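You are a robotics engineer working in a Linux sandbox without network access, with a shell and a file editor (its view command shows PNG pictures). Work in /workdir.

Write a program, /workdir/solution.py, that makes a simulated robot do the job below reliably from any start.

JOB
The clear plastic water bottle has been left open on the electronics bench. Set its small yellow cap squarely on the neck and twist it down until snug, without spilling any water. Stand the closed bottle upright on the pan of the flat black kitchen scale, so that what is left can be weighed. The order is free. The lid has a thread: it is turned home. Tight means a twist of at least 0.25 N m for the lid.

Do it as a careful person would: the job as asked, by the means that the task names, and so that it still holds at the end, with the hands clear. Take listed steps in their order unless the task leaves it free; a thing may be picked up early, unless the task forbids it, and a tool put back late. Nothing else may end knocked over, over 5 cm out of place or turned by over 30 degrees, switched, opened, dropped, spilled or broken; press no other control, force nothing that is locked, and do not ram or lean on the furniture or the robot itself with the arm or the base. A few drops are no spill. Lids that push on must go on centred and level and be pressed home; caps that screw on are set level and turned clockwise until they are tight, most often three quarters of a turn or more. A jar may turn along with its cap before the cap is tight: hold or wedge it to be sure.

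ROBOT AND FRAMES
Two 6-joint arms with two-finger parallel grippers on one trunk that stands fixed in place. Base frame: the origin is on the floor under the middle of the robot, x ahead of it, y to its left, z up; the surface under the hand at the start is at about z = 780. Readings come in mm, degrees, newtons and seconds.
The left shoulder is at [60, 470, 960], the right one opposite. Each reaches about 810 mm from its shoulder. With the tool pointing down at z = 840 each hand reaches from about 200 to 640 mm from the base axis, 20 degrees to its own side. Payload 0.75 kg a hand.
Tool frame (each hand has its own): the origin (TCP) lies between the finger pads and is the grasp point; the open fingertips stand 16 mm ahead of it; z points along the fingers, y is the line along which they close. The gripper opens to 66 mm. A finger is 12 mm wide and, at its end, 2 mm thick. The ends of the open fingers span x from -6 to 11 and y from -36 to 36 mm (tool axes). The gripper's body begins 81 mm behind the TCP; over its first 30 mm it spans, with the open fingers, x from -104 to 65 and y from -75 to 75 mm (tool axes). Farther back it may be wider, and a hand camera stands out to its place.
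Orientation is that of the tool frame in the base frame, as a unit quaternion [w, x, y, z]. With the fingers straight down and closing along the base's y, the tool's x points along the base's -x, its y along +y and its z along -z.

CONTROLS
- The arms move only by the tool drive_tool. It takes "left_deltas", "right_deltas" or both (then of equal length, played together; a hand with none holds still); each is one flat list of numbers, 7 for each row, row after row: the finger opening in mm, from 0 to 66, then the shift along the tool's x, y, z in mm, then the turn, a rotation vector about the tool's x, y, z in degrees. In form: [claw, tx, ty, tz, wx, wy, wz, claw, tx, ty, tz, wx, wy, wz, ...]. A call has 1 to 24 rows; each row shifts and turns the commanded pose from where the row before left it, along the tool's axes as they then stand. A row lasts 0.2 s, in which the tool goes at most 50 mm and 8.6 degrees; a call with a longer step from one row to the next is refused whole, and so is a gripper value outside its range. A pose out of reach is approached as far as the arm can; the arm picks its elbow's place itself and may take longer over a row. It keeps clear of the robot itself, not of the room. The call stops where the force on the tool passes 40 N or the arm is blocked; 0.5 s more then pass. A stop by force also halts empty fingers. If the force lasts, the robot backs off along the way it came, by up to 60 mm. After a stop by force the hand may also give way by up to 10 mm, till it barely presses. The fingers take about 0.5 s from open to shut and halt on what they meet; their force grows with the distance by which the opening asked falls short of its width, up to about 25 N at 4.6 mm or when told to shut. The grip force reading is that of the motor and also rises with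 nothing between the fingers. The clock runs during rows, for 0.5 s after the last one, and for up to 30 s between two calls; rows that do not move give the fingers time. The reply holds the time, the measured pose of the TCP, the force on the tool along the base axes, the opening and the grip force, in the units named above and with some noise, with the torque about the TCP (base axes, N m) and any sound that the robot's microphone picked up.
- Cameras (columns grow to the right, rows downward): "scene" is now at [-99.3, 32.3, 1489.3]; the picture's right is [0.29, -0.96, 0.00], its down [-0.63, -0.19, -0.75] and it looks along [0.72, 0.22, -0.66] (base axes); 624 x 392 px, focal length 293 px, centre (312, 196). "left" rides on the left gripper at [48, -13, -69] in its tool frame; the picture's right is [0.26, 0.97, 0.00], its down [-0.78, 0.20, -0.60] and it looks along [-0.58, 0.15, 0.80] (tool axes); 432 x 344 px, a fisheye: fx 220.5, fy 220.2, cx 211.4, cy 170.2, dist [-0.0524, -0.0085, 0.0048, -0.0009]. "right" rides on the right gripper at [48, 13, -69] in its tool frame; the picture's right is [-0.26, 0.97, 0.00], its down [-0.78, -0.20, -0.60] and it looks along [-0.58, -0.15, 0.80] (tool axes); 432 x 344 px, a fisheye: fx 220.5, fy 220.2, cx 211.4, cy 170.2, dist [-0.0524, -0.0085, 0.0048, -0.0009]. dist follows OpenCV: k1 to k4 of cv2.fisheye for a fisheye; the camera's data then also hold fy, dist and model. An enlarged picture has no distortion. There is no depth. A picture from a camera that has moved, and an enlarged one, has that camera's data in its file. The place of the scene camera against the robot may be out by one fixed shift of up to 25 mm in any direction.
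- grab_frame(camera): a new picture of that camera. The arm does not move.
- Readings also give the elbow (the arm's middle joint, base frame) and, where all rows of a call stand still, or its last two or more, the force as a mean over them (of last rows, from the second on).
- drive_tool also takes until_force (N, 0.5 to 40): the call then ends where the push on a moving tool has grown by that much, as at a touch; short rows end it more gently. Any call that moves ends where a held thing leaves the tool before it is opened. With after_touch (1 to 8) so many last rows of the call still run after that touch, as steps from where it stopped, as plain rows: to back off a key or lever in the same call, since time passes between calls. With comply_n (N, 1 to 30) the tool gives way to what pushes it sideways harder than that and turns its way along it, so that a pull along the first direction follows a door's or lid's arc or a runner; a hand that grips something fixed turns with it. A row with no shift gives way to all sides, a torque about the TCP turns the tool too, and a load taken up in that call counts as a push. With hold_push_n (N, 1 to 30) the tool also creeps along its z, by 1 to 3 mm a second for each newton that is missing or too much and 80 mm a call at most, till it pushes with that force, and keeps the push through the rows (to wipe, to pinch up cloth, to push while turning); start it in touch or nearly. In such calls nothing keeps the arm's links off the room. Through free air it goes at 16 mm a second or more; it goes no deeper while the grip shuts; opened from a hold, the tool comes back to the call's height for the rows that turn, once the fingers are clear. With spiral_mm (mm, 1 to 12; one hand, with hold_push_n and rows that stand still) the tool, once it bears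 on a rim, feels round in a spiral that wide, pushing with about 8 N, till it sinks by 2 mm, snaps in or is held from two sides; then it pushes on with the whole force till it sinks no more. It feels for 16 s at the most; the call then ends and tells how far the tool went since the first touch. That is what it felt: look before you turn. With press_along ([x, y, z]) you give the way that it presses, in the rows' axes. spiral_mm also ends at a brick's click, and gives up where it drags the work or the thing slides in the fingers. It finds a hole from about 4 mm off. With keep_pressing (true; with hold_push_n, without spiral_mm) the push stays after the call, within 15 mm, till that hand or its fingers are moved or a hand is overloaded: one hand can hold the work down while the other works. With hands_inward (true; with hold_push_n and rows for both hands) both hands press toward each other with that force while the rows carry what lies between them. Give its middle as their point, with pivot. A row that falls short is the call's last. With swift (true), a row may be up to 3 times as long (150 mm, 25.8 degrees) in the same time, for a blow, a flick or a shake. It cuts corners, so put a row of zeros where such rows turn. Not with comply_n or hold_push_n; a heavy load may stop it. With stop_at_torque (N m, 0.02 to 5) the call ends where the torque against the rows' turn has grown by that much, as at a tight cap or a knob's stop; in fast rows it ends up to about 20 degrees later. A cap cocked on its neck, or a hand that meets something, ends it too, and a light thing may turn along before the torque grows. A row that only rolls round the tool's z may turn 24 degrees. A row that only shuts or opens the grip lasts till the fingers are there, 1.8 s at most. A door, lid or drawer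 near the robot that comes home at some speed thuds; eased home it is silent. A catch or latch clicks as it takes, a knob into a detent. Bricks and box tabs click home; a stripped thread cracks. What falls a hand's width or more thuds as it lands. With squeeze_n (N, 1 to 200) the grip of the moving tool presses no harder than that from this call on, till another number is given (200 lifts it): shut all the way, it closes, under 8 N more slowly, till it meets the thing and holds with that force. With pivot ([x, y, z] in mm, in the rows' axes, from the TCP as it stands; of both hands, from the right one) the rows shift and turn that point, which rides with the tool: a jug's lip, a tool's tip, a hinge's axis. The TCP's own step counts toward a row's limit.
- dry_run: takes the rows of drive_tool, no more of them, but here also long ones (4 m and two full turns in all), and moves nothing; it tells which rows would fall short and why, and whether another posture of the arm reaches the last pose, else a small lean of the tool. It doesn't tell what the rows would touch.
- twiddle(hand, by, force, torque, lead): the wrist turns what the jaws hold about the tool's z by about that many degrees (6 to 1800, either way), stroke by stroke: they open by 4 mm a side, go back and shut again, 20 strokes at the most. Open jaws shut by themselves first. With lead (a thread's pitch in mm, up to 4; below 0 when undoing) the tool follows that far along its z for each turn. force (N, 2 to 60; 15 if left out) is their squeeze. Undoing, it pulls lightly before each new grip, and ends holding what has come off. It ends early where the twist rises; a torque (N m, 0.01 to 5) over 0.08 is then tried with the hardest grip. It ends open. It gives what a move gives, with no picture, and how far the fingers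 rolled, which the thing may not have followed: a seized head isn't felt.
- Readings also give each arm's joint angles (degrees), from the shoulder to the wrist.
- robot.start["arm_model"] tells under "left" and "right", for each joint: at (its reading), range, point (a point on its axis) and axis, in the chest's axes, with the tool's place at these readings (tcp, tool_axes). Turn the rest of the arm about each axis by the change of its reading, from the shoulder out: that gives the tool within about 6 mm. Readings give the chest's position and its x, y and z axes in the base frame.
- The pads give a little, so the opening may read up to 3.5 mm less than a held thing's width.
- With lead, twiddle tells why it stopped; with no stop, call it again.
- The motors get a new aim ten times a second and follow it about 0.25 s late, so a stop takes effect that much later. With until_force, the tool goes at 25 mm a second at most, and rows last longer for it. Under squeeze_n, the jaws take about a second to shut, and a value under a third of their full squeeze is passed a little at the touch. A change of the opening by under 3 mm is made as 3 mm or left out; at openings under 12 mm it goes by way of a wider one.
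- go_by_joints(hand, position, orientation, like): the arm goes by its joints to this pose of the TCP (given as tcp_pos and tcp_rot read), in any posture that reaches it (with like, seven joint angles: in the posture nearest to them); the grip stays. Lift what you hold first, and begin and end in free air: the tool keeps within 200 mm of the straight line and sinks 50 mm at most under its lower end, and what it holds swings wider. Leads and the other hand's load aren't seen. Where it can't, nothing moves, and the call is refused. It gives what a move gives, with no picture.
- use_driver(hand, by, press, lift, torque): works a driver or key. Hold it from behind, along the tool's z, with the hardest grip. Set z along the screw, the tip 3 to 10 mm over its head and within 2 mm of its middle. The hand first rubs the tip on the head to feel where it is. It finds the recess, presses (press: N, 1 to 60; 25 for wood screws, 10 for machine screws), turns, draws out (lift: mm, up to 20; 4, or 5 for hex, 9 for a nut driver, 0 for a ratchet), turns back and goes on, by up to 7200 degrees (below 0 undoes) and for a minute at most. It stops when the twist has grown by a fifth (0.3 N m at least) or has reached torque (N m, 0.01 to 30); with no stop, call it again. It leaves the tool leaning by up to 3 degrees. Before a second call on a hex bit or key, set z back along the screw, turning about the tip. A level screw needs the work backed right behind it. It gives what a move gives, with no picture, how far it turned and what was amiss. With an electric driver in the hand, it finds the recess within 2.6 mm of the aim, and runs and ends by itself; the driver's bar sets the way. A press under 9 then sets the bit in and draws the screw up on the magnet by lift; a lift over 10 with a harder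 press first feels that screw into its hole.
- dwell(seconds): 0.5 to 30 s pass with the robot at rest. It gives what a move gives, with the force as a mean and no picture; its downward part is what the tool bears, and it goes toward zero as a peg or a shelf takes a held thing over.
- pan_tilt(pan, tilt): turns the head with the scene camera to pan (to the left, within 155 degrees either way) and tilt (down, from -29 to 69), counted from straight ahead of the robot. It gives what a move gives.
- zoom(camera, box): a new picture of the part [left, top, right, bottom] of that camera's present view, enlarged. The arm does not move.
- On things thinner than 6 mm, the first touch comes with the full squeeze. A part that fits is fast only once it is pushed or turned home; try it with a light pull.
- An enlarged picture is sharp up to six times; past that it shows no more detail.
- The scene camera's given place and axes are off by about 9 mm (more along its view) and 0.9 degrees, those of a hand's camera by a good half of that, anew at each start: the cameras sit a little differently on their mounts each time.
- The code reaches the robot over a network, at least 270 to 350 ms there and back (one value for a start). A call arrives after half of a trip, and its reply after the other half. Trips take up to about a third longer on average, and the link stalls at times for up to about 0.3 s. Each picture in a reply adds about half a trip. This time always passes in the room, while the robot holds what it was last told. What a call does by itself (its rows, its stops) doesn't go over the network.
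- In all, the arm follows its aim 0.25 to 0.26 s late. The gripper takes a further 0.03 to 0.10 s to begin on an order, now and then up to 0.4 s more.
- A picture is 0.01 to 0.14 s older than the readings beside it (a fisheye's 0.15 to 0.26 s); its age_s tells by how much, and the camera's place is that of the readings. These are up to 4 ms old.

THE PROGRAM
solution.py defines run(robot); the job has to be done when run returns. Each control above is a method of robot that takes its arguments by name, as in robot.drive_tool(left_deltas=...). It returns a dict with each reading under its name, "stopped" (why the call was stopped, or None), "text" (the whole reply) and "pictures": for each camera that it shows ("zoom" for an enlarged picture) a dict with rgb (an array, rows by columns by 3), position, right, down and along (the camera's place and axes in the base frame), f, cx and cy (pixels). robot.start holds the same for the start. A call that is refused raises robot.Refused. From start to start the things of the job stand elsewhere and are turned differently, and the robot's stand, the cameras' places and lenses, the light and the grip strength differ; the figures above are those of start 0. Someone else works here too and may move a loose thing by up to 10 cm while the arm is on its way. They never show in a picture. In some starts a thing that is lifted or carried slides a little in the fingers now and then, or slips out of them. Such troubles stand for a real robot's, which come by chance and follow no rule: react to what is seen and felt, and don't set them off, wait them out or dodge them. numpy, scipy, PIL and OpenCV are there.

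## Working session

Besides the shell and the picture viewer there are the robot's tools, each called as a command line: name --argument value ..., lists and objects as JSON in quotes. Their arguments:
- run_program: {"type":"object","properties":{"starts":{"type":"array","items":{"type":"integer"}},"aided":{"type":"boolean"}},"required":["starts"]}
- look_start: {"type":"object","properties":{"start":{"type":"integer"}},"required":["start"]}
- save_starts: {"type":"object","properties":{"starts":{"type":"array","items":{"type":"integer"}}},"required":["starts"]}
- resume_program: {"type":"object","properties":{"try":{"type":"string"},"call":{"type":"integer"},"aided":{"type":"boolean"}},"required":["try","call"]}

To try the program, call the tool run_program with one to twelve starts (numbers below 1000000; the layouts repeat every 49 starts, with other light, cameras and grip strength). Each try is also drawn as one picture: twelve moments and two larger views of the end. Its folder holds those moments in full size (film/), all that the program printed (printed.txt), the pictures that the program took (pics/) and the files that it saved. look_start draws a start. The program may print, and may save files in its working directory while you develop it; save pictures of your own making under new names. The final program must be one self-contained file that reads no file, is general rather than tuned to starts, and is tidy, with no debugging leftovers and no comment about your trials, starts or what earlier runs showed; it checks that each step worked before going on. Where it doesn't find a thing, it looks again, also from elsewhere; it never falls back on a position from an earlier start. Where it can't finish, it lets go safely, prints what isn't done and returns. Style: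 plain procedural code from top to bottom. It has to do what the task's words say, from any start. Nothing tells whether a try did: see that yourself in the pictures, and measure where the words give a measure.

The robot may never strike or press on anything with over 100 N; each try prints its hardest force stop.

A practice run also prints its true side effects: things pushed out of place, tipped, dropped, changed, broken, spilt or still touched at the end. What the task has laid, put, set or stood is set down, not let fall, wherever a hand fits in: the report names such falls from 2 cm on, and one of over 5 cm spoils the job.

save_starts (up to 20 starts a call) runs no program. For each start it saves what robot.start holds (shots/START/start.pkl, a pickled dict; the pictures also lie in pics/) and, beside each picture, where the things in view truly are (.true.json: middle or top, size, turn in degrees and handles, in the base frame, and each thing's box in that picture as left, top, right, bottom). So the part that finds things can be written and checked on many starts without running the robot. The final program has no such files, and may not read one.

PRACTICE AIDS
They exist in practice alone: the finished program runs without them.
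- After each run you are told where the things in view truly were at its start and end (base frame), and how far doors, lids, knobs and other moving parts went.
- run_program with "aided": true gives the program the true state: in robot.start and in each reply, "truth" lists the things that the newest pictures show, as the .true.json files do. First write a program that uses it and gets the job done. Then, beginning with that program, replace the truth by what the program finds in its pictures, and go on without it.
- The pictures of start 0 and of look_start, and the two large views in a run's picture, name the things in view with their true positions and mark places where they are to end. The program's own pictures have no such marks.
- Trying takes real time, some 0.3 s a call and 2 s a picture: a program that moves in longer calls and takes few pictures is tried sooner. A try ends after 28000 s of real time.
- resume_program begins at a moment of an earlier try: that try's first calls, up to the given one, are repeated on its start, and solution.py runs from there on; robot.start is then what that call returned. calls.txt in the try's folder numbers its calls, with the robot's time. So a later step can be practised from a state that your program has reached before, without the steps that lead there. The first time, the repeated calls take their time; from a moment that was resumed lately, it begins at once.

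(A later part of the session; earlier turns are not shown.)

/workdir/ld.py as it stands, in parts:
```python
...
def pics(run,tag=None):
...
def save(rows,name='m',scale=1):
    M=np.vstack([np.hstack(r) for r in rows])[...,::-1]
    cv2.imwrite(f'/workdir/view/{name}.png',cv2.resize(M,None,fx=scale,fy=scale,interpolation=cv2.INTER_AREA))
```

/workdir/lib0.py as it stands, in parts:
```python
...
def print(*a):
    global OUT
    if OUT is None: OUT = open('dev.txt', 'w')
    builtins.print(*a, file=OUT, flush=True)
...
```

```bash
cd /workdir && cat src/d_job.py
```

```text
# ---------------------------------------------------------------- the bottle

def start_up(robot):
    """Note where the hands are and how their cameras sit."""
    bot = SimpleNamespace(robot=robot, now=robot.start, head=None, capped=False, below_ring=None, aim={}, jaw={}, view={},
                          lean={}, mount_error={}, mount_quality={})
    for hand in SHOULDER:
        place, axes = bot.aim[hand] = read_pose(bot, hand)
        bot.jaw[hand], bot.lean[hand] = 66, np.eye(3)
        bot.mount_error[hand], bot.mount_quality[hand] = np.zeros(3), 0.5
        view = dict(robot.start["pictures"][hand])
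        view["position"] = (view["position"] - place) @ axes
        view.update({name: view[name] @ axes for name in ("right", "down", "along")})
        bot.view[hand] = view
    return bot


def close_on_bottle(bot, hand, band, stations, below_ring):
    """Steer the level hand by its camera onto the bottle, by way of (back, rise) stations, and grip it.

    `band` is where the yellow ring, or the cap on it, is thought to be. Returns whether the bottle is held.
    """
    band_above_ring = CAP_ABOVE_FOOT + CAP_HEIGHT / 2 - RING_HEIGHT if bot.capped else 0
    for _ in range(10):
        back, rise = stations[0]
        axes = facing(hand, band, 0)
        reach(bot, hand, band - back * axes[:, 2] + (rise - band_above_ring) * UP, axes, 3 if back < 80 else 9, 25)
        calibrate_camera(bot, hand)
        show(bot, hand, "station %d" % back)
        seen = neck_from_side(close_up(bot, hand, band, 28 + back / 4), band, 25 + back / 4)
        if seen is None:
            seen = neck_from_side(close_up(bot, hand, band, 130), band, 170)
        if seen is None:
            return False
        tr(bot); dbg("seen", seen, seen - band)
        stations = stations[1:] if length(flat(seen - band)) < 6 + back / 3 else BOTTLE_STATIONS
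        band = bot.band = seen
        if not stations:
            break
    else:
        return False
    axes = facing(hand, band, 0)
    reach(bot, hand, band - (below_ring + band_above_ring) * UP - FINGER_X * axes[:, 0], axes, 1.5, 8)
    show(bot, hand, "at bottle")
    set_jaws(bot, hand, 0, squeeze=8, rows=8)
    width = set_jaws(bot, hand, 0)
    show(bot, hand, "gripped"); tr(bot, True)
    bot.below_ring = below_ring
    return width > 18


def back_off(bot, hand, distance=110):
    """Open a level hand and draw it straight back from the bottle."""
    set_jaws(bot, hand, 66)
    place, axes = pose(bot, hand)
    shift_by(bot, hand, -distance * unit(flat(axes[:, 2])), step=12)


def grip_bottle(bot, hand, below_ring):
    """Find the bottle and take hold of it from the side, trying again if it has been moved or is missed."""
    for _ in range(4):
        outline, height = (closed_outline, CAP_ABOVE_FOOT) if bot.capped else (ring_outline, RING_HEIGHT)
        band = search_bench(bot, outline, TABLE + height)
        dbg("bottle in scene", band); tr(bot)
        if band is not None:
            band[2] = TABLE + height + bot.capped * CAP_HEIGHT / 2
            room = length(flat(band - SHOULDER[hand])) - 305
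            if close_on_bottle(bot, hand, band, [(min(190, room), 25)] + BOTTLE_STATIONS, below_ring):
                return
            back_off(bot, hand)
        park(bot, hand)
    raise GiveUp("the bottle could not be found and gripped")


def open_gently(bot, hand):
    """Open the fingers in stages, so that a leaning bottle rights itself between them."""
    width = bot.now[hand + "_width"]
    for opening in (width + 7, width + 16, 66):
        set_jaws(bot, hand, min(opening, 66))
        if bot.capped: show(bot, hand, "open"); tr(bot, True)


def renew_grip(bot, hand, below_ring):
    """Let go of the standing bottle and take it anew."""
    open_gently(bot, hand)
    if not close_on_bottle(bot, hand, flat(pose(bot, hand)[0]) + bot.band[2] * UP, BOTTLE_STATIONS[1:], below_ring):
        back_off(bot, hand)
        park(bot, hand)
        grip_bottle(bot, hand, below_ring)


def yellow_in_hand(bot, hand):
    """Which pixels show yellow in a close picture of what the fingers hold."""
    return (yellowness(close_up(bot, hand, pose(bot, hand)[0], 32))[0] > 0.26).astype(np.uint8)


def has_slid(bot, hand):
    """Whether the bottle's ring has left the place in the picture that it had when the lift began."""
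    near_yellow = cv2.dilate(yellow_in_hand(bot, hand), np.ones((25, 25), np.uint8))
    dbg("yellow", np.sum(bot.grip_mark), np.sum(near_yellow & bot.grip_mark) / max(np.sum(bot.grip_mark), 1))
    return np.sum(near_yellow & bot.grip_mark) < 0.6 * np.sum(bot.grip_mark)


def carry(bot, hand, target):
    """Take the held bottle to a place of the tool in short legs, upright. Returns False once it slides."""
    for _ in range(40):
        place, axes = pose(bot, hand)
        way = target - place
        if length(flat(way)) < 4 and abs(way[2]) < 5:
            break
        shift = flat(way) * min(1, 28 / max(length(flat(way)), 1)) + np.clip(way[2], -12, 12) * UP
        upright = facing(hand, place + shift, 0) @ bot.grip_tilt
        ran = shift_by(bot, hand, shift, 0.7 * turn_between(axes, upright), step=7)
        show(bot, hand, "carry")
        if not ran or bot.now[hand + "_width"] < 18:
            return False
        slid = not bot.capped and has_slid(bot, hand)
        tr(bot, bot.capped)
        if slid:
            shift_by(bot, hand, -flat(shift) / 2, step=4)
            return False
    return True


def lift(bot, hand, rise):
    """Raise the bottle, which has just been gripped, straight up. Returns whether it came along."""
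    place, axes = pose(bot, hand)
    bot.grip_mark = yellow_in_hand(bot, hand)
    bot.grip_tilt = facing(hand, place, 0).T @ axes
    return carry(bot, hand, place + rise * UP)


def set_down(bot, hand):
    """Lower the held bottle until it stands: the hand then stays put while its aim sinks below it."""
    heights = []
    while bot.now[hand + "_width"] > 18 and len(heights) < 40:
        heights.append(pose(bot, hand)[0][2])
        if len(heights) > 2 and heights[-3] - heights[-1] < 1.5 and heights[-1] > bot.aim[hand][0][2] + 2:
            return
        if not shift_by(bot, hand, -4 * UP, step=2):
            return
        show(bot, hand, "lower")


def shift_bottle(bot, spot, below_ring):
    """Stand the open bottle on a spot with the left hand, which then holds it that far below the ring."""
    for _ in range(40):
        place = pose(bot, "left")[0]
        arrived = length(flat(place - spot)) < (32 if bot.below_ring == below_ring else 20)
        wanted = below_ring if arrived else NECK_GRIP
        if bot.below_ring != wanted:
            renew_grip(bot, "left", wanted)
        elif arrived:
            return
        else:
            if lift(bot, "left", CARRY_HEIGHT):
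                carry(bot, "left", flat(spot) + (place[2] + CARRY_HEIGHT) * UP)
            set_down(bot, "left"); tr(bot, True)
            bot.below_ring = None
    raise GiveUp("the bottle kept sliding in the fingers")


def release_bottle(bot, hand):
    """Let go of the standing bottle and take the hand out of the way."""
    open_gently(bot, hand)
    back_off(bot, hand); tr(bot, True)
    park(bot, hand)


# ---------------------------------------------------------------- fetching the cap

def room_beside(bot, base):
    """How far the bottle stands to the left of the right arm when that reaches for the cap."""
    return (pose(bot, "left")[0] - base) @ np.cross(UP, outward("right", base))


def clear_way(bot, base):
    """Move the bottle aside, keeping it well on the bench, if the right hand has no room to reach the cap."""
    room, ahead = room_beside(bot, base), outward("right", base)
    dbg("room", room)
    if room < 145:
        spot = pose(bot, "left")[0] + (185 - room) * np.cross(UP, ahead)
        shift_bottle(bot, spot + ahead * max(0, WORK_SPOT[0] + 10 - spot[0]) / ahead[0], NECK_GRIP)


def over_cap(base, rise, pitch):
    """The place and axes of the right tool when it points at the cap's middle from `rise` above its base."""
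    axes = facing("right", base, pitch)
    middle = base + CAP_HEIGHT / 2 * UP
    return middle + axes[:, 2] * (rise - CAP_HEIGHT / 2) / axes[2, 2] - CAP_IN_TOOL[0] * axes[:, 0], axes


def pitch_for(base):
    """Straight down where the arm reaches that way, and otherwise at a slant."""
    return 90 if length(flat(base - SHOULDER["right"])) < TOP_DOWN_REACH else 65


def pick_cap(bot, base):
    """Steer the right hand down over the cap and grip it. Returns whether it is held."""
    set_jaws(bot, "right", 66, rows=1)
    if pose(bot, "right")[0][2] > 1000:
        move(bot, "right", within_reach(base, 440) + 1060 * UP, facing("right", base, 90), step=40)
    stations = [(160, 40), (75, 0), (42, 0)]
    for _ in range(8):
        rise, back = stations[0]
        place, axes = over_cap(base, rise, pitch_for(base))
        reach(bot, "right", place - back * outward("right", base), axes, 2 if rise < 50 else 10, 25)
        show(bot, "right", "station %d" % rise)
        calibrate_camera(bot, "right")
        seen = pick_out(close_up(bot, "right", base, 20 + rise / 4), cap_outline)
        if seen is None:
            seen = pick_out(close_up(bot, "right", base, 130), cap_outline)
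        if seen is None or room_beside(bot, seen) < 122:
            return False
        tr(bot); dbg("seen", seen, seen - base, "room", room_beside(bot, seen))
        settled = length(seen - base) < 5 + rise / 3 and (rise > 50 or pitch_for(seen) <= pitch_for(base))
        stations = stations[1:] if settled else [(75, 0), (42, 0)]
        pitch, base = pitch_for(base), seen
        if not stations:
            break
    else:
        return False
    set_jaws(bot, "right", 50, rows=1)
    for rise in (26, 18):
        reach(bot, "right", *over_cap(base, rise, pitch), 1.0, 6)
        base = fit_yellow(close_up(bot, "right", base, 24), cap_outline, base, UP, 3)[0]
        show(bot, "right", "low")
    place, axes = pose(bot, "right")
    bot.cap_in_tool, bot.cap_pitch, bot.bench_height = (base - place) @ axes, pitch, base[2]
    dbg("cap in tool", bot.cap_in_tool, "bench", base[2])
    set_jaws(bot, "right", 0, squeeze=8, rows=8)
    set_jaws(bot, "right", 0)
    show(bot, "right", "gripped"); tr(bot, True)
    return holds_cap(bot)


def holds_cap(bot):
    return bot.jaw["right"] == 0 and 24 < bot.now["right_width"] < 35


def held_cap(bot):
    """Where the base of the cap in the right hand is now."""
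    place, axes = pose(bot, "right")
    return place + axes @ bot.cap_in_tool


def cap_sits_well(bot, slack):
    """Look at the held cap. Returns whether it is gripped from above and within `slack` of its proper place."""
    if not holds_cap(bot) or bot.cap_pitch != 90:
        return False
    seen = pick_out(close_up(bot, "right", held_cap(bot) + 8 * UP, 30), cap_outline)
    if seen is None:
        return False
    place, axes = pose(bot, "right")
    bot.cap_in_tool = (seen - place) @ axes
    dbg("cap sits", bot.cap_in_tool, bot.now["right_width"]); tr(bot)
    return length(bot.cap_in_tool - CAP_IN_TOOL) < slack


def bring_cap(bot, spot, rise, within=6):
    """Take the held cap to that far above a spot of the bench."""
    axes = bot.lean["right"] @ facing("right", spot, bot.cap_pitch)
    reach(bot, "right", flat(spot) + (bot.bench_height + rise) * UP - axes @ bot.cap_in_tool, axes, within, 12)


def put_cap_down(bot):
    """Lay the held cap beside the work spot. Returns its place, or None if it is no longer in the hand."""
    height = held_cap(bot)[2] - bot.bench_height
    bring_cap(bot, CAP_SPOT, height if height < 100 else 260)
    bring_cap(bot, CAP_SPOT, 25)
    bring_cap(bot, CAP_SPOT, 2, within=2)
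    base = held_cap(bot) if holds_cap(bot) else None
    set_jaws(bot, "right", 66)
    shift_by(bot, "right", 60 * UP, step=10)
    dbg("put down", base); tr(bot, True)
    return base
```

```bash
cd /workdir && cat src/e_seat.py src/e_turn.py src/e_weigh.py src/dev.py e19.py e20.py mk.sh
```

```text
# ---------------------------------------------------------------- setting the cap on the neck

def round_held_cap(bot):
    """Points that enclose the held cap, to hide it when the ring is looked for."""
    return np.vstack([circle(held_cap(bot) + height * UP, UP, CAP_RADIUS + 2.5) for height in (-2, CAP_HEIGHT + 2)])


def look_down_bottle(bot):
    """Bring the right camera over the open neck, and learn from the upright bottle how the hand truly leans.

    Returns the middle of the ring, or None.
    """
    ring = flat(pose(bot, "left")[0]) + (TABLE + RING_HEIGHT) * UP
    lens = bot.view["right"]["position"] - bot.mount_error["right"]
    found = 0
    for aside in (0, 0, 0, 20, 0, 0, -20, 0, 0):
        axes = bot.lean["right"] @ facing("right", ring, 90)
        reach(bot, "right", ring + (130 if found else 155) * UP - axes @ lens + aside * axes[:, 1], axes, 2.5, 12)
        show(bot, "right", "look down")
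        picture = close_up(bot, "right", ring, 26 if found else 60)
        seen = pick_out(picture, ring_outline, round_held_cap(bot))
        if seen is None:
            found = 0
            continue
        ring, found = seen, found + 1
        if found > 1:
            upright = rotation(np.degrees(np.cross(bottle_axis(picture, ring), UP)))
            place = pose(bot, "right")[0]
            bot.lean["right"] = upright @ bot.lean["right"]
            ring = place + upright @ (ring - place)
        if found == 3:
            return ring
    return None


def measure_fit(bot, ring, span):
    """Measure the held cap and the ring in one picture. Returns the ring's middle, or None if either is unclear."""
    cap = held_cap(bot)
    picture = close_up(bot, "right", (cap + ring) / 2 + 6 * UP, 23 + 0.3 * (cap - ring)[2])
    spans = (span, span / 2, 0.8, 0.5, 0.4)
    cap, _, cap_share = fit_yellow(picture, cap_outline, cap, UP, 3, spans)
    seen, _, ring_share = fit_yellow(picture, ring_outline, ring, UP, 3, spans)
    place, axes = pose(bot, "right")
    dbg("fit held", (cap - place) @ axes, cap_share, "ring", seen, ring_share)
    if cap_share < 0.55 or ring_share < 0.4:
        return None
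    bot.cap_in_tool = (cap - place) @ axes
    return seen


def sink_cap(bot, rim, goal):
    """Lower the cap, keeping it centred, until it is `goal` above the rim or is held up. Returns its height."""
    free_lag = -np.inf
    for _ in range(60):
        miss = rim - held_cap(bot)
        gap, aside = -miss[2], flat(miss)
        lag = pose(bot, "right")[0][2] - bot.aim["right"][0][2]
        if gap > 1.5 or free_lag == -np.inf:
            free_lag = max(free_lag, lag)
        dbg("  sink", gap, aside @ pose(bot, "right")[1][:, :2], "lag", lag - free_lag, "F", bot.now["right_force"][2])
        centred = length(aside) < 0.35 + 0.08 * max(gap - 2, 0) or gap < 0
        if gap < goal + 0.7 and centred or lag > free_lag + 3.5:
            break
        down = min(np.clip(0.4 * gap, 1.5, 5), max(gap - goal, 1.0)) if centred else 0.3 * (gap > max(goal, 1.5))
        gain = 0.3 if gap < -2 else 0.6 if length(aside) < 2 else 0.9
        nudge(bot, "right", gain * aside - down * UP)
    return gap


def raise_cap(bot, rim, height):
    """Draw the cap straight up until it is that far above the rim."""
    for _ in range(20):
        miss = rim - held_cap(bot)
        if -miss[2] > height:
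            return
        nudge(bot, "right", 5 * UP + 0.5 * flat(miss))


def seat_cap(bot):
    """Set the held cap over the neck, so that it sinks onto the thread. Returns whether it sits there."""
    bring_cap(bot, CAP_SPOT, 260)
    ring = look_down_bottle(bot) if holds_cap(bot) else None
    if ring is None or not cap_sits_well(bot, 8):
        return False
    axes = bot.lean["right"] @ facing("right", ring, 90)
    reach(bot, "right", ring + (RIM_ABOVE_RING + 28) * UP - axes @ bot.cap_in_tool, axes, 2, 10)
    ring = measure_fit(bot, ring, 5)
    for offset in SEAT_OFFSETS:
        to_rim = RIM_ABOVE_RING * UP + axes[:, :2] @ offset
        if ring is not None:
            sink_cap(bot, ring + to_rim, 8)
            ring = measure_fit(bot, ring, 3)
        if ring is None:
            break
        gap = sink_cap(bot, ring + to_rim, -12)
        dbg("RESULT", offset, "gap", gap); tr(bot, True)
        if gap < -4.5:
            return True
        raise_cap(bot, ring + to_rim, 15)
    shift_by(bot, "right", 45 * UP, step=5)
    return False


# ---------------------------------------------------------------- screwing the cap down

def centre_on_cap(bot, base):
    """Bring the open fingers plumb and evenly round the cap on the neck. Returns where its base is."""
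    axes = facing("right", base, 90)
    shift_by(bot, "right", np.zeros(3), turn_between(pose(bot, "right")[1], axes))
    for _ in range(2):
        seen, _, share = fit_yellow(close_up(bot, "right", base + 6 * UP, 26), cap_outline, base, UP, 3)
        if share > 0.4:
            base = seen
        P, A = pose(bot, "right"); dbg("cap in tool", (base - P) @ A, share, "tilt", turn_between(A, axes))
        reach(bot, "right", base + 12 * UP - 0.5 * axes[:, 0], axes, 0.7, 5)
    return base


def roll(bot, degrees):
    """Turn the right hand clockwise about its own line. Returns the torque that then opposes it."""
    along = bot.aim["right"][1][:, 2]
    count = int(np.ceil(abs(degrees) / 13))
    drive(bot, "right", [(np.zeros(3), along * degrees / count)] * count + [(np.zeros(3), np.zeros(3))] * 3)
    return -np.dot(bot.now["right_wrist_torque"], along)


def screw_cap(bot):
    """Turn the seated cap stroke by stroke until it is tight. Returns whether it ran down its thread to that."""
    base, turned = held_cap(bot), 0.0
    set_jaws(bot, "right", 48)
    friction = (np.mean([roll(bot, 10) for _ in range(3)]) - np.mean([roll(bot, -10) for _ in range(3)])) / 2
    dbg("friction", friction)
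    for _ in range(10):
        base = centre_on_cap(bot, base)
        set_jaws(bot, "right", 0, squeeze=8, rows=6)
        set_jaws(bot, "right", 0)
        stroke, twist, highest = 0.0, 0.0, 0.0
        while holds_cap(bot) and stroke < STROKE + 40 * (twist > 0.17):
            step = 4 if twist > 0.17 else 13
            twist = roll(bot, step) - friction
            stroke, highest = stroke + step, max(highest, twist)
            dbg("twist", turned + stroke, twist, bot.now["right_width"])
            if twist > FIRM_TWIST or highest > SNUG_TWIST and twist < highest - 0.03:
                break
        turned += stroke
        tr(bot, True)
        set_jaws(bot, "right", 48)
        roll(bot, -stroke)
        if highest > SNUG_TWIST:
            return turned > 150
    return False


# ---------------------------------------------------------------- the job

def close_bottle(bot):
    """Hold the bottle with the left hand, and fetch the cap, seat it and screw it down with the right."""
    park(bot, "right")
    park_level(bot, "left")
    grip_bottle(bot, "left", NECK_GRIP)
    checkpoint(bot, "held")
    base = None
    for _ in range(10):
        if base is None:
            set_jaws(bot, "right", 66)
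            park(bot, "right")
            base = search_bench(bot, cap_outline, TABLE)
            if base is None:
                raise GiveUp("the cap could not be found")
            base[2] = TABLE
            dbg("cap in scene", base); tr(bot)
            clear_way(bot, base)
        if pick_cap(bot, base):
            bring_cap(bot, held_cap(bot), 40)
            bring_cap(bot, CAP_SPOT, 40)
            if cap_sits_well(bot, 3.5):
                shift_bottle(bot, WORK_SPOT, SHOULDER_GRIP)
                checkpoint(bot, "ready")
            if cap_sits_well(bot, 3.5) and seat_cap(bot):
                checkpoint(bot, "seated")
                if screw_cap(bot):
                    bot.capped = True
                    checkpoint(bot, "tight")
                    return
                raise GiveUp("the cap did not run down its thread")
        base = put_cap_down(bot) if holds_cap(bot) else None
    raise GiveUp("the cap could not be set on the neck")


def find_closed_bottle(bot):
    """The base of the cap on the closed bottle as the head sees it."""
    base = search_bench(bot, closed_outline, TABLE + CAP_ABOVE_FOOT)
    if base is None:
        raise GiveUp("the closed bottle could not be found")
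    return base


def weigh_bottle(bot):
    """Stand the closed bottle on the pan with the right hand, and check from the head that it is there.

    Bottle and scale are compared as the head sees them; `offset` leads from there to the right hand's readings.
    """
    base = find_closed_bottle(bot)
    pan, yaw = find_scale(bot, base[2] - CAP_ABOVE_FOOT)
    offset = np.zeros(3)
    for _ in range(6):
        grip_bottle(bot, "right", CLOSED_GRIP)
        start = pose(bot, "right")[0]
        seen = pick_out(close_up(bot, "scene", start + 10 * UP, 40), closed_outline)
        if seen is not None:
            offset = start - seen
        dbg("OFFSET", offset, seen)
        lift(bot, "right", 28)
        for _ in range(4):
            target = pan
            arrived = carry(bot, "right", flat(target + offset) + (start[2] + SCALE_CARRY_HEIGHT) * UP)
            pan, yaw = follow_scale(bot, pan, yaw)
            if arrived and pan is target or bot.now["right_width"] < 18:
                break
        checkpoint(bot, "hover")
        set_down(bot, "right"); tr(bot, True)
        end = pose(bot, "right")[0]
        release_bottle(bot, "right")
        base = find_closed_bottle(bot)
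        pan, yaw = follow_scale(bot, pan, yaw)
        dbg("CHECK", base, pan, "off", flat(base - pan)); tr(bot)
        if length(flat(base - pan)) < 28:
            return
        if length(flat(end - base)) < 60:
            offset = end - base
    raise GiveUp("the bottle could not be stood on the pan")




# ======== dev overlay
import pickle, builtins, os
np.set_printoptions(precision=2, suppress=True, linewidth=220)
_OUT = None; LOG = []; _BOT = []; CALLS = [0]
def dbg(*a):
    global _OUT
    if _OUT is None: _OUT = open('dev.txt', 'w')
    t = _BOT[0].now['clock'] if _BOT else 0
    builtins.print('%6.1f #%d' % (t, CALLS[0]), *[round(float(x), 2) if isinstance(x, (float, np.floating)) else x for x in a], file=_OUT, flush=True)
class Spy:
    def __init__(s, robot): s._r = robot; s.start = robot.start; s.Refused = robot.Refused; s.truth = {}
    def __getattr__(s, name):
        f = getattr(s._r, name)
        def g(**kw):
            CALLS[0] += 1
            r = f(**kw)
            if r.get('truth'): s.truth = {t['name']: t for t in r['truth']}
            if name not in ('grab_frame', 'zoom'):
                x = [l for l in r['text'].split('\n') if l and not l.startswith(('left_', 'right_', 'chest', 'head', 'clock', 'left joints', 'right joints', 'stops so far'))]
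                if x: dbg('   >>', name, x)
            else:
                cam = kw['camera']; p = r['pictures'][cam if name == 'grab_frame' else 'zoom']; b = _BOT[0]
                LOG.append(dict(call=CALLS[0], cam=cam, box=kw.get('box'), pic=p, now={k: v for k, v in b.now.items() if k not in ('pictures', 'arm_model', 'truth')}, truth=r.get('truth'), mount=dict(b.mount_error), lean=dict(b.lean), tag=getattr(b, 'tag', '')))
            return r
        return g
def truth(bot, fresh=True, cam='right'):
    if fresh: bot.robot.grab_frame(camera=cam); LOG.pop()
    return bot.robot.truth
def tr(bot, fresh=False, tag=''):
    T = truth(bot, fresh); b = T.get('water bottle', {}); l = T.get('lid', {})
    dbg('      truth', tag, 'B', b.get('centre'), b.get('yaw'), b.get('tilt'), b.get('foot_top_z'), ' L', l.get('centre'), l.get('yaw'), l.get('tilt'))
def show(bot, h, tag=''):
    p, R = pose(bot, h); n = bot.now
    dbg(tag, h, 'p', p, 'err', p-bot.aim[h][0], 'rerr', turn_between(bot.aim[h][1], R).round(1), 'F', n[h+'_force'], 'T', n[h+'_wrist_torque'], 'w', n[h+'_width'], 'q', n[h+'_joint angles'])
def checkpoint(bot, name, **extra):
    st = {k: v for k, v in vars(bot).items() if k != 'robot'}
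    pickle.dump((CALLS[0], st, extra), open('cp_%s.pkl' % name, 'wb')); dbg('== checkpoint', name, CALLS[0])
def restore(robot, path):
    CALLS[0], st, extra = pickle.load(open(path, 'rb'))
    bot = SimpleNamespace(robot=Spy(robot), **st); _BOT[:] = [bot]; wait(bot)
    if not hasattr(bot, 'lean'): bot.lean = dict(left=np.eye(3), right=np.eye(3))
    return bot, extra
def resume(robot, name, runs='*'):
    import glob
    for f in sorted(glob.glob('/workdir/runs/%s_start*/cp_%s.pkl' % (runs, name)), reverse=True):
        st = pickle.load(open(f, 'rb'))[1]
        if all(length(np.array(st['now'][h + '_tcp_pos']) - robot.start[h + '_tcp_pos']) < 1.0 for h in SHOULDER) and abs(st['now']['clock'] - robot.start['clock']) < 3:
            return restore(robot, f)
    raise Exception('no checkpoint')
def dev_start(robot):
    bot = start_up(Spy(robot)); _BOT[:] = [bot]; return bot
def dev_end():
    pickle.dump(LOG, open('log.pkl', 'wb'))
def run(robot):
  bot = dev_start(robot)
  try:
    close_bottle(bot)
    set_jaws(bot, "right", 66)
    park_level(bot, "right")
    release_bottle(bot, "left")
    checkpoint(bot, "free")
    weigh_bottle(bot)
    print("done", round(bot.now["clock"]))
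  except GiveUp as trouble:
    print("GiveUp", trouble); dbg("GIVEUP", trouble)
  finally:
    dev_end()
def run(robot):
  bot, ex = resume(robot, 'free')
  try:
    weigh_bottle(bot)
    print("done", round(bot.now["clock"]))
  except GiveUp as trouble:
    print("GiveUp", trouble); dbg("GIVEUP", trouble)
  finally:
    dev_end()
#!/bin/sh
cd /workdir/src && cat a_head.py b_move.py c_see.py d_job.py $(ls e_*.py 2>/dev/null) dev.py ../$1 > ../solution.py && cd .. && python3 -m py_compile solution.py
```

```bash
cd /workdir && cat ed.py ev.py dv.py ld.py wv.py lk.py lk2.py; ls runs | tail -20; ls runs/032_start5 | head -30
```

```text
def edit(path, *pairs):
    s=open('/workdir/'+path).read()
    for a,b in zip(pairs[::2],pairs[1::2]):
        assert a in s, (path,a)
        s=s.replace(a,b)
    open('/workdir/'+path,'w').write(s)
def between(path, start, end, new):
    s=open('/workdir/'+path).read(); a=s.index(start); b=s.index(end,a) if end else len(s)
    open('/workdir/'+path,'w').write(s[:a]+new+s[b:])
import sys,re,glob
# one-line event trace of each start of a run
for d in sorted(glob.glob(f'runs/{sys.argv[1]}_start*'),key=lambda x:int(x.split('start')[1])):
    if len(sys.argv)>2 and d.split('start')[1] not in sys.argv[2:]: continue
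    out=[];legs=0;tw=[]
    for l in open(d+'/dev.txt'):
        m=re.match(r'\s*([\d.]+) #(\d+) (.*)',l)
        if not m: continue
        t=m[3];n=m[2]
        if t.startswith('carry'): legs+=1; continue
        if t.startswith('twist'): tw.append(t.split()); continue
        e=None
        if t.startswith('gripped'): e='%s%s@%s'%(t.split()[1][0].upper(),re.search(r' w ([\d.]+)',t)[1],n)
        elif t.startswith('yellow') and float(t.split()[2])<0.6: e='SLID'
        elif t.startswith('cap sits'):
            v=[float(x) for x in re.search(r'\[(.*)\]',t)[1].split()]
            if abs(v[2]-17)>2.5 or abs(v[0]-1.8)>2.5: e='capslid(%.0f,%.0f)'%(v[0],v[2])
        elif t.startswith('put down'): e='putdown'
        elif t.startswith('RESULT'): e='gap%.1f'%float(t.split()[-1])
        elif '>>' in t: e='LEFT' if 'left the tool' in t else 'FORCE@'+n if 'force' in t else 'heard(%s)@%s'%(t.split('heard: ')[1][:14],n) if 'heard' in t else t[:70]
        elif t.startswith('CHECK'): e='off'+re.sub(r'\s+',' ',t.split('off')[1])
        elif t.startswith('GIVEUP'): e=t
        elif 'checkpoint' in t and ('tight' in t): e='T%s:%s'%(tw[-1][1],tw[-1][2]) if tw else 'T'
        if e:
            if legs: out.append('c%d'%legs); legs=0
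            out.append(e)
    print(d.split('_')[1],' '.join(out))
import sys,re
# compact view of a dev.txt: dv.py run [from_call [to_call]] [-f]  (-f keeps forces)
a=[x for x in sys.argv[1:] if not x.startswith('-')];lo=int(a[1]) if len(a)>1 else 0;hi=int(a[2]) if len(a)>2 else 10**9
prev=''
for l in open(f'runs/{a[0]}/dev.txt'):
    m=re.match(r'\s*([\d.]+) #(\d+) (.*)',l)
    if not m or not lo<=int(m[2])<=hi: continue
    t=m[3]
    if '-f' not in sys.argv: t=re.sub(r' F \[.*?\] T \[.*?\]','',t)
    if '-q' not in sys.argv: t=re.sub(r' q \[.*?\]','',t)
    t=re.sub(r'(\d\.\d)\d',r'\1',t) if '-p' not in sys.argv else t
    t=re.sub(r'\s+',' ',t).replace('[ ','[').replace(' ]',']').replace('.0,','').replace('.0]',']').replace('L None None None','').replace('B None None None None','')
    if t.startswith(' truth'): prev+=' |'+t[6:]
    else:
        if prev: print(prev[:230])
        prev=f'#{m[2]} {t}'
print(prev[:230])
import pickle,cv2,numpy as np,sys
from types import SimpleNamespace
src=''.join(open('/workdir/src/'+f).read() for f in ('a_head.py','b_move.py','c_see.py'))
exec(src)
def dbg(*a): pass
np.set_printoptions(precision=2,suppress=True,linewidth=200)
def pics(run,tag=None):
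    out=[]
    for l in pickle.load(open(f'/workdir/runs/{run}/log.pkl','rb')):
        if tag is not None and not l['tag'].startswith(tag): continue
        p=dict(l['pic']); p['position']=np.array(p['position'],float)
        if l['cam'] in l['mount']:
            P,A=read_pose(SimpleNamespace(now=l['now']),l['cam']); Q=l.get('lean',{}).get(l['cam'],np.eye(3))
            p['position']=P+Q@(p['position']-P-A@l['mount'][l['cam']])
            for n in ('right','down','along'): p[n]=Q@np.array(p[n])
        p['log']=l; out.append(p)
    return out
def save(rows,name='m',scale=1):
    M=np.vstack([np.hstack(r) for r in rows])[...,::-1]
    cv2.imwrite(f'/workdir/view/{name}.png',cv2.resize(M,None,fx=scale,fy=scale,interpolation=cv2.INTER_AREA))
import sys,re,glob,subprocess
def nums(s): return [float(x) for x in re.findall(r'-?\d+\.?\d*',s)]
for d in sorted(glob.glob(f'runs/{sys.argv[1]}_start*'),key=lambda x:int(x.split('start')[1])):
    L=open(d+'/dev.txt').read().split('\n')
    try: i0=[i for i,l in enumerate(L) if 'checkpoint free' in l][0]
    except IndexError: continue
    rec=[];cur=None
    for l in L[i0:]:
        m=re.match(r'\s*([\d.]+) #(\d+) (.*)',l)
        if not m: continue
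        t=m[3]
        if ' right p ' in t: cur=dict(k=t.split()[0],p=nums(re.search(r' p \[(.*?)\]',t)[1]),e=nums(re.search(r'err \[(.*?)\]',t)[1])[2],w=float(re.search(r' w ([\d.]+)',t)[1])); rec.append(cur)
        elif 'truth' in t and cur is not None and 'B' not in cur and 'None' not in t.split(' L ')[0]:
            v=nums(t.split(' L ')[0]); cur['B']=v
        elif t.startswith('CHECK'): break
    g=[r for r in rec if r['k']=='gripped'][0]; c=[r for r in rec if r['k']=='carry' and 'B' in r]; lo=[r for r in rec if r['k']=='lower']
    if not lo: continue
    rel=lambda r:r['B'][2]-r['p'][2]
    print(d.split('_')[1],'w %.1f->%.1f'%(g['w'],c[-1]['w']),'slide@lift %.1f @end %.1f'%(rel(g)-rel(c[5]),rel(g)-rel(c[-1])),'foot',[int(r['B'][5]-780) for r in c],'tilt',max(r['B'][4] for r in c),'lag %.0f'%min(r['e'] for r in c),'stand %.1f'%(lo[-1]['p'][2]-g['p'][2]-18),'lowlag %.0f'%lo[2]['e'])
exec(open('ld.py').read())
import glob,re,os
def lookdowns(runs):
    out=[]
    for d in sum([sorted(glob.glob(f'runs/{r}_start*')) for r in runs],[]):
        run=d.split('/')[1]
        calls=[int(re.search(r'#(\d+)',l)[1]) for l in open(d+'/dev.txt') if re.search(r'#\d+ axis',l)]
        P=pics(run); byc={p['log']['call']:p for p in P}
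        for c in calls:
            if c in byc: out.append((run,c,byc[c],byc.get(c+1)))
    return out
if __name__=='__main__':
    D=lookdowns(['030','032']); pickle.dump(D,open('view/lookdowns.pkl','wb'))
    seen=set(); ims=[]
    for run,c,p,_ in D[::-1]:
        if run in seen: continue
        seen.add(run); im=p['rgb'].copy(); cv2.putText(im,run,(5,25),0,0.8,(255,0,0),2); ims.append(im)
    ims=ims[::-1]; print(len(ims))
    ims+= [ims[0]*0]*(-len(ims)%5)
    save([ims[i:i+5] for i in range(0,len(ims),5)],scale=0.68)
exec(open('ld.py').read())
D=pickle.load(open('view/lookdowns.pkl','rb'))
def body_axis(picture, ring, depth=55.):
    grey = np.log(cv2.GaussianBlur(picture["rgb"].astype(np.float32).mean(2), (0, 0), 1.2) + 8)
    spokes = circle(np.zeros(3), UP, 1.0, 120)
    body, radius = ring - depth * UP, 31.5
    for span, side in ((9, 0.7), (0.8, 0.45)):
        ticks = np.linspace(-span, span, 37 if span>2 else 11)
        x, y, wider = (part.ravel() for part in np.meshgrid(ticks, ticks, np.linspace(-1,1,5)*min(span,1)))
        middles = body + np.column_stack([x, y, 0 * x])
        inner, outer = (sample(grey, project(picture, middles[:, None] + spokes * (radius + wider + s)[:, None, None])) for s in (-side, side))
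        score = np.clip(outer - inner, -0.03, 0.09).mean(1)
        body, radius = middles[score.argmax()], radius + wider[score.argmax()]
    return unit(ring - body), radius, score.max(), body
ims=[]
import time
for run,c,p,nxt in D:
    ring=pick_out(p,ring_outline)
    if ring is None: print(run,c,'no ring'); continue
    a=bottle_axis(p,ring); t=time.time(); b,r,sc,body=body_axis(p,ring); t=time.time()-t
    Q=p['log']['lean']['right']; d=lambda v: np.degrees((Q.T@v)[:2])
    extra=''
    if nxt is not None and nxt['log']['call']==c+1:
        # same pose: cap seen in the next picture, which has the newer lean
        Q2=nxt['log']['lean']['right']; cap=pick_out(nxt,cap_outline)
        T={x['name']:x for x in p['log']['truth']}; T.update({x['name']:x for x in nxt['log']['truth']})
        if cap is not None and 'lid' in T:
            P,_=read_pose(SimpleNamespace(now=p['log']['now']),'right')
            m=Q2.T@(cap+6.5*UP-P)-Q.T@(ring-P); tv=np.array(T['lid']['centre'])-np.array([*T['water bottle']['centre'][:2],977])
            u=unit(flat(tv)); e=np.degrees(np.arctan2(tv[2],length(flat(tv)))-np.arctan2(m[2],length(flat(m))))
            extra='| along: true %.1f rim %.1f body %.1f  tilt %s'%(e,d(a)@u[:2],d(b)@u[:2],T['water bottle']['tilt'])
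    print(run,c,'rim',d(a),'body',d(b),'r %.1f s %.3f'%(r,sc),extra)
    im=p['rgb'].copy()
    for q in project(p,circle(body,UP,r+1.2,40)): cv2.circle(im,tuple(int(v) for v in q),1,(255,0,0),-1)
    ims.append(im)
print(t)
ims=ims[::2][:15]+ims[-4:]; ims+=[ims[0]*0]*(-len(ims)%5)
save([ims[i:i+5] for i in range(0,len(ims),5)],scale=0.6)
026_start0
027_start3
028_start7
029_start3
030_start0
030_start3
030_start7
031_start3
032_start1
032_start10
032_start11
032_start2
032_start24
032_start25
032_start37
032_start4
032_start5
032_start6
032_start8
032_start9
calls.txt
cp_free.pkl
cp_held.pkl
cp_hover.pkl
cp_ready.pkl
cp_seated.pkl
cp_tight.pkl
dev.txt
film
film.png
log.pkl
pics
printed.txt
solution.py
```

```bash
cd /workdir && python3 ev.py 032 | cut -c1-1500
```

```text
start1 L22.3@21 c11 L22.7@98 R30.2@120 c11 L37.1@173 gap-0.5 gap-0.2 gap-0.0 gap-7.0 T268.0:0.41 R27.0@402 c16 off [20.05 4.03 0. ]
start2 L22.9@20 c10 L22.9@73 R30.7@100 c7 SLID L22.9@147 c4 LEFT c1 L22.9@171 c8 L36.9@213 gap-5.7 T264.0:0.4 R29.1@369 c15 off [37.97 6.23 0. ] R29.6@446 c8 off [-5.17 -3.32 0. ]
start4 L22.8@24 c9 L22.4@75 R30.8@106 c10 L36.5@157 gap-0.2 gap-6.3 T268.0:0.43 R27.7@340 c17 off [13.44 0.91 0. ]
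start5 L23.1@20 c9 L23.5@70 R30.6@102 c11 L37.7@157 gap-7.2 T372.0:0.43 R28.6@338 c16 off [30.1 1.4 0. ] R27.5@422 c8 FORCE@442 c7 GIVEUP the closed bottle could not be found
start6 L22.8@22 c7 L22.8@73 R30.4@92 c10 L36.0@143 gap-7.0 T359.0:0.42 R26.9@303 c17 off [28.89 4.5 0. ] R29.0@384 c8 off [2.37 4.86 0. ]
start8 L22.7@23 c10 L22.9@99 R30.2@122 c10 L36.3@175 gap-6.5 T264.0:0.44 R30.2@307 c16 off [18.5 5.81 0. ]
start9 L22.7@21 R30.6@56 c11 L36.4@109 gap1.4 gap0.8 gap1.1 gap-0.2 gap0.5 gap-0.2 gap-0.2 gap0.1 gap-0.9 gap0.0 gap0.4 gap-0.3 gap-0.4 putdown R30.6@535 gap1.1 gap0.2 gap0.4 gap1.3 gap1.4 gap0.5 gap1.2 gap1.3 gap-6.8 T264.0:0.45 R28.4@967 c16 off [18.36 8.52 0. ]
start10 L22.8@23 c5 LEFT c1 L23.2@56 c10 L23.6@98 R30.8@126 c12 L36.1@183 gap-7.1 T264.0:0.38 R28.1@343 c5 LEFT c1 off [-327.06 54.01 0. ] R28.1@387 c17 off [31.44 7.75 0. ] R28.5@464 c7 LEFT c2 off [35.88 3.36 0. ] R27.4@513 c8 FORCE@533 c8 heard(thud'])@558 GIVEUP the closed bottle could not be found
start11 L22.9@19 c7 L22.6@68 R30.4@102 capslid(-2,18) capslid(-2,18)    >> drive_tool ['right hand out of reach, approached as far as the a    >> drive_tool ['right hand out of reach, approached as far as the a    >> drive_tool ['right hand out of reach, approached as far as the a    >> drive_tool ['right hand out of reach, approached as far as the a    >> drive_tool ['right hand out of reach, approached as far as the a    >> drive_tool ['right hand out of reach, approached as far as the a    >> drive_tool ['right hand out of reach, approached as far as the a    >> drive_tool ['right hand out of reach, approached as far as the a    >> drive_tool ['right hand out of reach, approached as far as the a    >> drive_tool ['right hand out of reach, approached as far as the a    >> drive_tool ['right hand out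 of reach, approached as far as the a    >> drive_tool ['right hand out of reach, approached as far as the a    >> drive_tool ['right hand out of reach, approached as far as the a    >> drive_tool ['right hand out of reach, approached as far as the a    >> drive_tool ['right hand out of reach, approached as far as the a    >> drive_tool ['right hand out of reach, approached as far as the a    >> drive_tool ['right hand out of reach, approached as far as the a    >> drive_tool ['right hand out of reach, approached as far as the a    >> drive_tool ['right hand out of reach, approached as far as the a    >> drive_tool ['right hand out of reach, approached as far as the a    >> drive
start24 L22.6@19 c11 L22.6@72 R30.4@100 c14 L36.0@162 gap-6.4 T264.0:0.4 R28.4@305 c17 off [23.91 10.24 0. ]
start25 L22.8@103 c10 L22.4@159 R30.8@190 c14 L34.4@253 gap-7.1 T263.0:0.39 R28.8@447 c17 off [28. -1.67 0. ] R27.6@528 c4 FORCE@540 c8 FORCE@555 c8 FORCE@571 c8 FORCE@587 c6 FORCE@599 c1 off [10.53 3.66 0. ]
start37 L22.6@23 c11 L23.2@81 R30.4@113 c12 L33.8@171 gap-7.0 T268.0:0.43 R28.8@323 c17 off [19.29 9.8 0. ]
```

```bash
cd /workdir && python3 dv.py 032_start5 415 500 | grep -v "carry\|lower" | cut -c1-220; echo; python3 dv.py 032_start25 0 105 | cut -c1-200 | head -70
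```

```text
#415 band 5936 [693.8 -140.5 1015.3] | B [693 -140 904] 47.0 0 [798 1011] L [693 -140 1008] -117.0 0
#415 seen [693.8 -140.5 1015.3] [-2.5 -0.1 -3.1]
#416 station 70 right p [631. -171.3 1000.7] err [-3.1 -1.9 -11.2] rerr [-0.6 1. 0.1] w 66.0
#417 band 8497 [691.7 -141.3 1013.5] | B [693 -140 904] 47.0 0 [798 1011] L [693 -140 1008] -117.0 0
#417 seen [691.7 -141.3 1013.5] [-2.1 -0.8 -1.8]
#418 station 35 right p [660.8 -156.9 993.4] err [-3.0 -1.2 -12.8] rerr [-0.4 1.2 0.1] w 66.0
#419 band 11386 [691.1 -141.6 1011.9]
#419 band 142 [1579.3 84.8 1623.9]
#419 band 122 [4244.5 653.6 3923.9]
#419 band 70 [2057.9 626.9 2027.2] | B [693 -140 904] 47.0 0 [798 1011] L [693 -140 1008] -117.0 0
#419 seen [691.1 -141.6 1011.9] [-0.6 -0.2 -1.6]
#420 at bottle right p [691.1 -141.3 994.5] err [-3.0 -0.9 -12.3] rerr [-0.4 1.2 0.2] w 66.0
#422 gripped right p [691.7 -140. 994.3] err [-2.4 0.3 -12.5] rerr [-0.6 1.1 0.4] w 27.5 | B [693 -140 905] 47.0 0 [798 1011] L [694 -140 1008] -118.0 0
#424 pick_out closed_outline 2694 [685.1 -150.1 1031.6] [719.6 -155.2 1009.4] 0.7
#424 OFFSET [-27.9 15.2 -15.1] [719.6 -155.2 1009.4]
#442  >> drive_tool ['stopped in row 3 (right hand): the force on the tool passed its limit at 40 N (the readings are from after the stop); the commanded pose is now the measured one']
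#455 scale 0.7 [686.3 -154.3 796] 0
#455 == checkpoint hover 455
#465 open right p [663. -143.7 1049.3] err [-0.5 -0.8 5.] rerr [0.5 -0.6 -0.] w 32.3 | B [684 -140 905] 48.0 0 [798 1011] L [684 -140 1008] -117.0 0
#467 open right p [663. -143.8 1049.] err [-0.5 -0.9 4.7] rerr [0.5 -0.6 -0.] w 41.5 | B [684 -140 904] 48.0 0 [798 1011] L [684 -140 1008] -117.0 0
#469 open right p [663. -143.8 1048.9] err [-0.5 -0.9 4.6] rerr [0.5 -0.6 -0.] w 66.0 | B [684 -140 904] 48.0 0 [798 1011] L [684 -140 1008] -117.0 0 | B [684 -140 904] 48.0 0 [798 1011] L [684 -140 1008] -117.0 0
#489 GIVEUP the closed bottle could not be found

#22 pick_out ring_outline 10770 [493.6 -225.4 1051.2] [425.0 -240.2 1100.7] 0.0
#22 pick_out ring_outline 831 [744.1 -194.7 936.1] [744.1 -194.7 936.1] 0.0
#26 pick_out ring_outline 3597 [436.2 29.3 985.3] [435.9 28.5 986.2] 0.4
#26 pick_out ring_outline 1488 [534.3 153.6 870] [534.3 153.6 870] 0.0
#27 bottle in scene None | B [447 30 886] -103.0 0 [780 993] L [450 -50 786] -90.0 0
#47 pick_out ring_outline 10845 [495.2 -225.7 1050.3] [423.3 -241.5 1102.2] 0.0
#47 pick_out ring_outline 810 [761.5 -191.0 926.9] [761.5 -191.0 926.9] 0.0
#51 pick_out ring_outline 3651 [435.8 29.1 986.3] [436.1 29.0 985.9] 0.4
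#51 pick_out ring_outline 1510 [537.2 157.6 866.4] [537.2 157.6 866.4] 0.0
#52 bottle in scene None | B [447 30 886] -103.0 0 [780 993] L [450 -50 786] -90.0 0
#72 pick_out ring_outline 11211 [495.6 -227.9 1050.9] [430.0 -242.5 1098.5] 0.0
#72 pick_out ring_outline 861 [759.0 -192.7 928.7] [710.2 -204.4 962.6] 0.3
#76 pick_out ring_outline 3693 [436.0 29.0 985.8] [436.2 28.8 985.8] 0.4
#76 pick_out ring_outline 1533 [535.6 156.2 867.3] [535.6 156.2 867.3] 0.0
#77 bottle in scene None | B [447 30 886] -103.0 0 [780 993] L [450 -50 786] -90.0 0
#91 pick_out ring_outline 1659 [448.4 -45.2 803.6] [448.4 -45.2 803.6] 0.0
#91 pick_out ring_outline 524 [469.1 36.5 973.9] [465.4 36.2 977] 0.7
#91 bottle in scene [465.4 36.2 977] | B [447 30 886] -103.0 0 [780 993] 
#93 calib left [-1.9 1.5 1.7] 0.9
#93 station 190 left p [334.8 178.4 1000.5] err [-1.0 3.0 -6.5] rerr [0.9 0.4 0.1] w 66.0
#94 band 622 [482.0 49.2 975.9] | B [447 30 886] -103.0 0 [780 993] L [450 -50 786] -90.0 0
#94 seen [482.0 49.2 975.9] [16.5 13. -1.1]
#95 station 110 left p [402.9 124.3 992.2] err [-2.2 0.4 -5.2] rerr [0.7 0.1 -0.2] w 66.0
#96 band 1097 [476.3 47. 979.7]
#96 band 36 [1281.5 -601.0 1143.9] | B [447 30 886] -103.0 0 [780 993] L [450 -50 786] -90.0 0
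#96 seen [476.3 47. 979.7] [-5.7 -2.2 3.8]
#97 station 70 left p [428. 98.6 980.8] err [-1.5 2.1 -4.1] rerr [0.6 0.4 -0.] w 66.0
#98 band 1910 [474.3 47.0 981.1]
#98 band 37 [1886.9 -1174.7 1528.9] | B [447 30 886] -103.0 0 [780 993] L [450 -50 786] -90.0 0
#98 seen [474.3 47.0 981.1] [-2.0 0.0 1.4]
#99 station 35 left p [450.3 72.6 974.4] err [-1.0 2.6 -5.8] rerr [0.5 0.4 -0.2] w 66.0
#100 band 2498 [472.7 46.3 982.9]
#100 band 305 [925.1 -272.1 1225.7]
#100 band 210 [754.1 -205.3 1148.1] | B [447 30 886] -103.0 0 [780 993] L [450 -50 786] -90.0 0
#100 seen [472.7 46.3 982.9] [-1.6 -0.7 1.7]
#101 at bottle left p [472.2 46.6 981.6] err [-1.5 2.9 -6.7] rerr [0.6 0.6 -0.2] w 66.0
#103 gripped left p [471.2 43.5 981.8] err [-2.5 -0.1 -6.5] rerr [-0.4 1.6 -0.2] w 22.8 | B [449 32 887] -102.0 1 [780 994] L [450 -50 786] -90.0 0
#104 == checkpoint held 104
```

View /workdir/runs/032_start5/film.png

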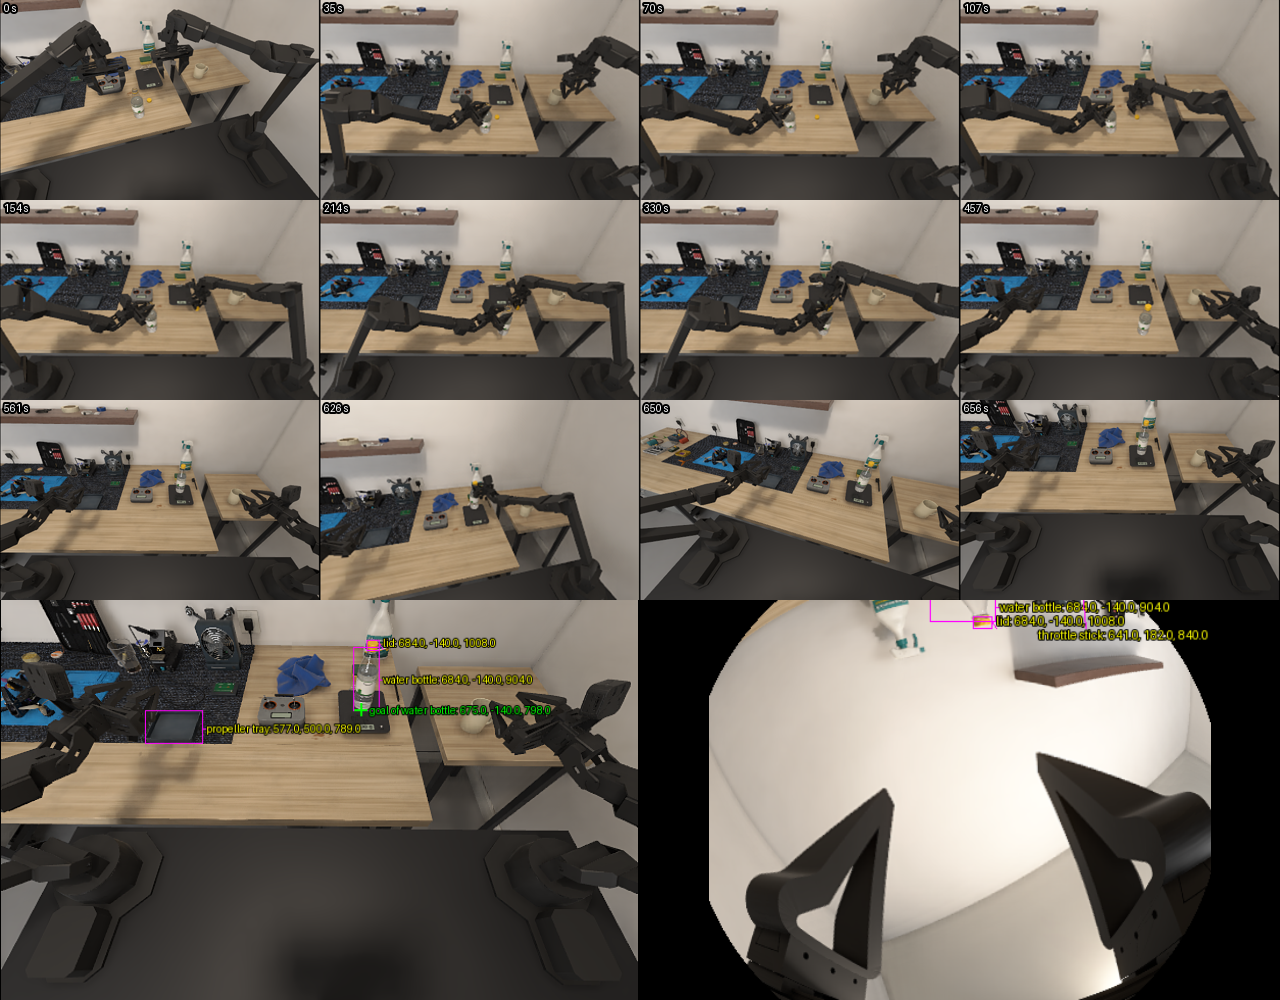

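```bash
cd /workdir && cat > t1.py <<'E'
exec(open('ld.py').read())
rows=[]
for run,lo,hi in (('032_start5',470,490),('032_start25',0,28)):
    P=[p for p in pics(run) if lo<=p['log']['call']<=hi and p['log']['cam']=='scene' and p['log']['box'] is not None]
    print([(p['log']['call'],p['log']['box'],p['rgb'].shape) for p in P])
    ims=[cv2.resize(p['rgb'],(624,392)) for p in P][:6]
    ims+=[ims[0]*0]*(6-len(ims))
    rows+= [ims[:3],ims[3:]]
save(rows,scale=0.8)
E
python3 t1.py
```

```text
[(477, [156, 98, 468, 294], (392, 624, 3)), (480, [156, 98, 468, 294], (392, 624, 3)), (483, [156, 98, 468, 294], (392, 624, 3)), (486, [156, 98, 468, 294], (392, 624, 3)), (489, [156, 98, 468, 294], (392, 624, 3))]
[(6, [156, 98, 468, 294], (392, 624, 3)), (9, [156, 98, 468, 294], (392, 624, 3)), (12, [156, 98, 468, 294], (392, 624, 3)), (15, [156, 98, 468, 294], (392, 624, 3)), (18, [156, 98, 468, 294], (392, 624, 3))]
```

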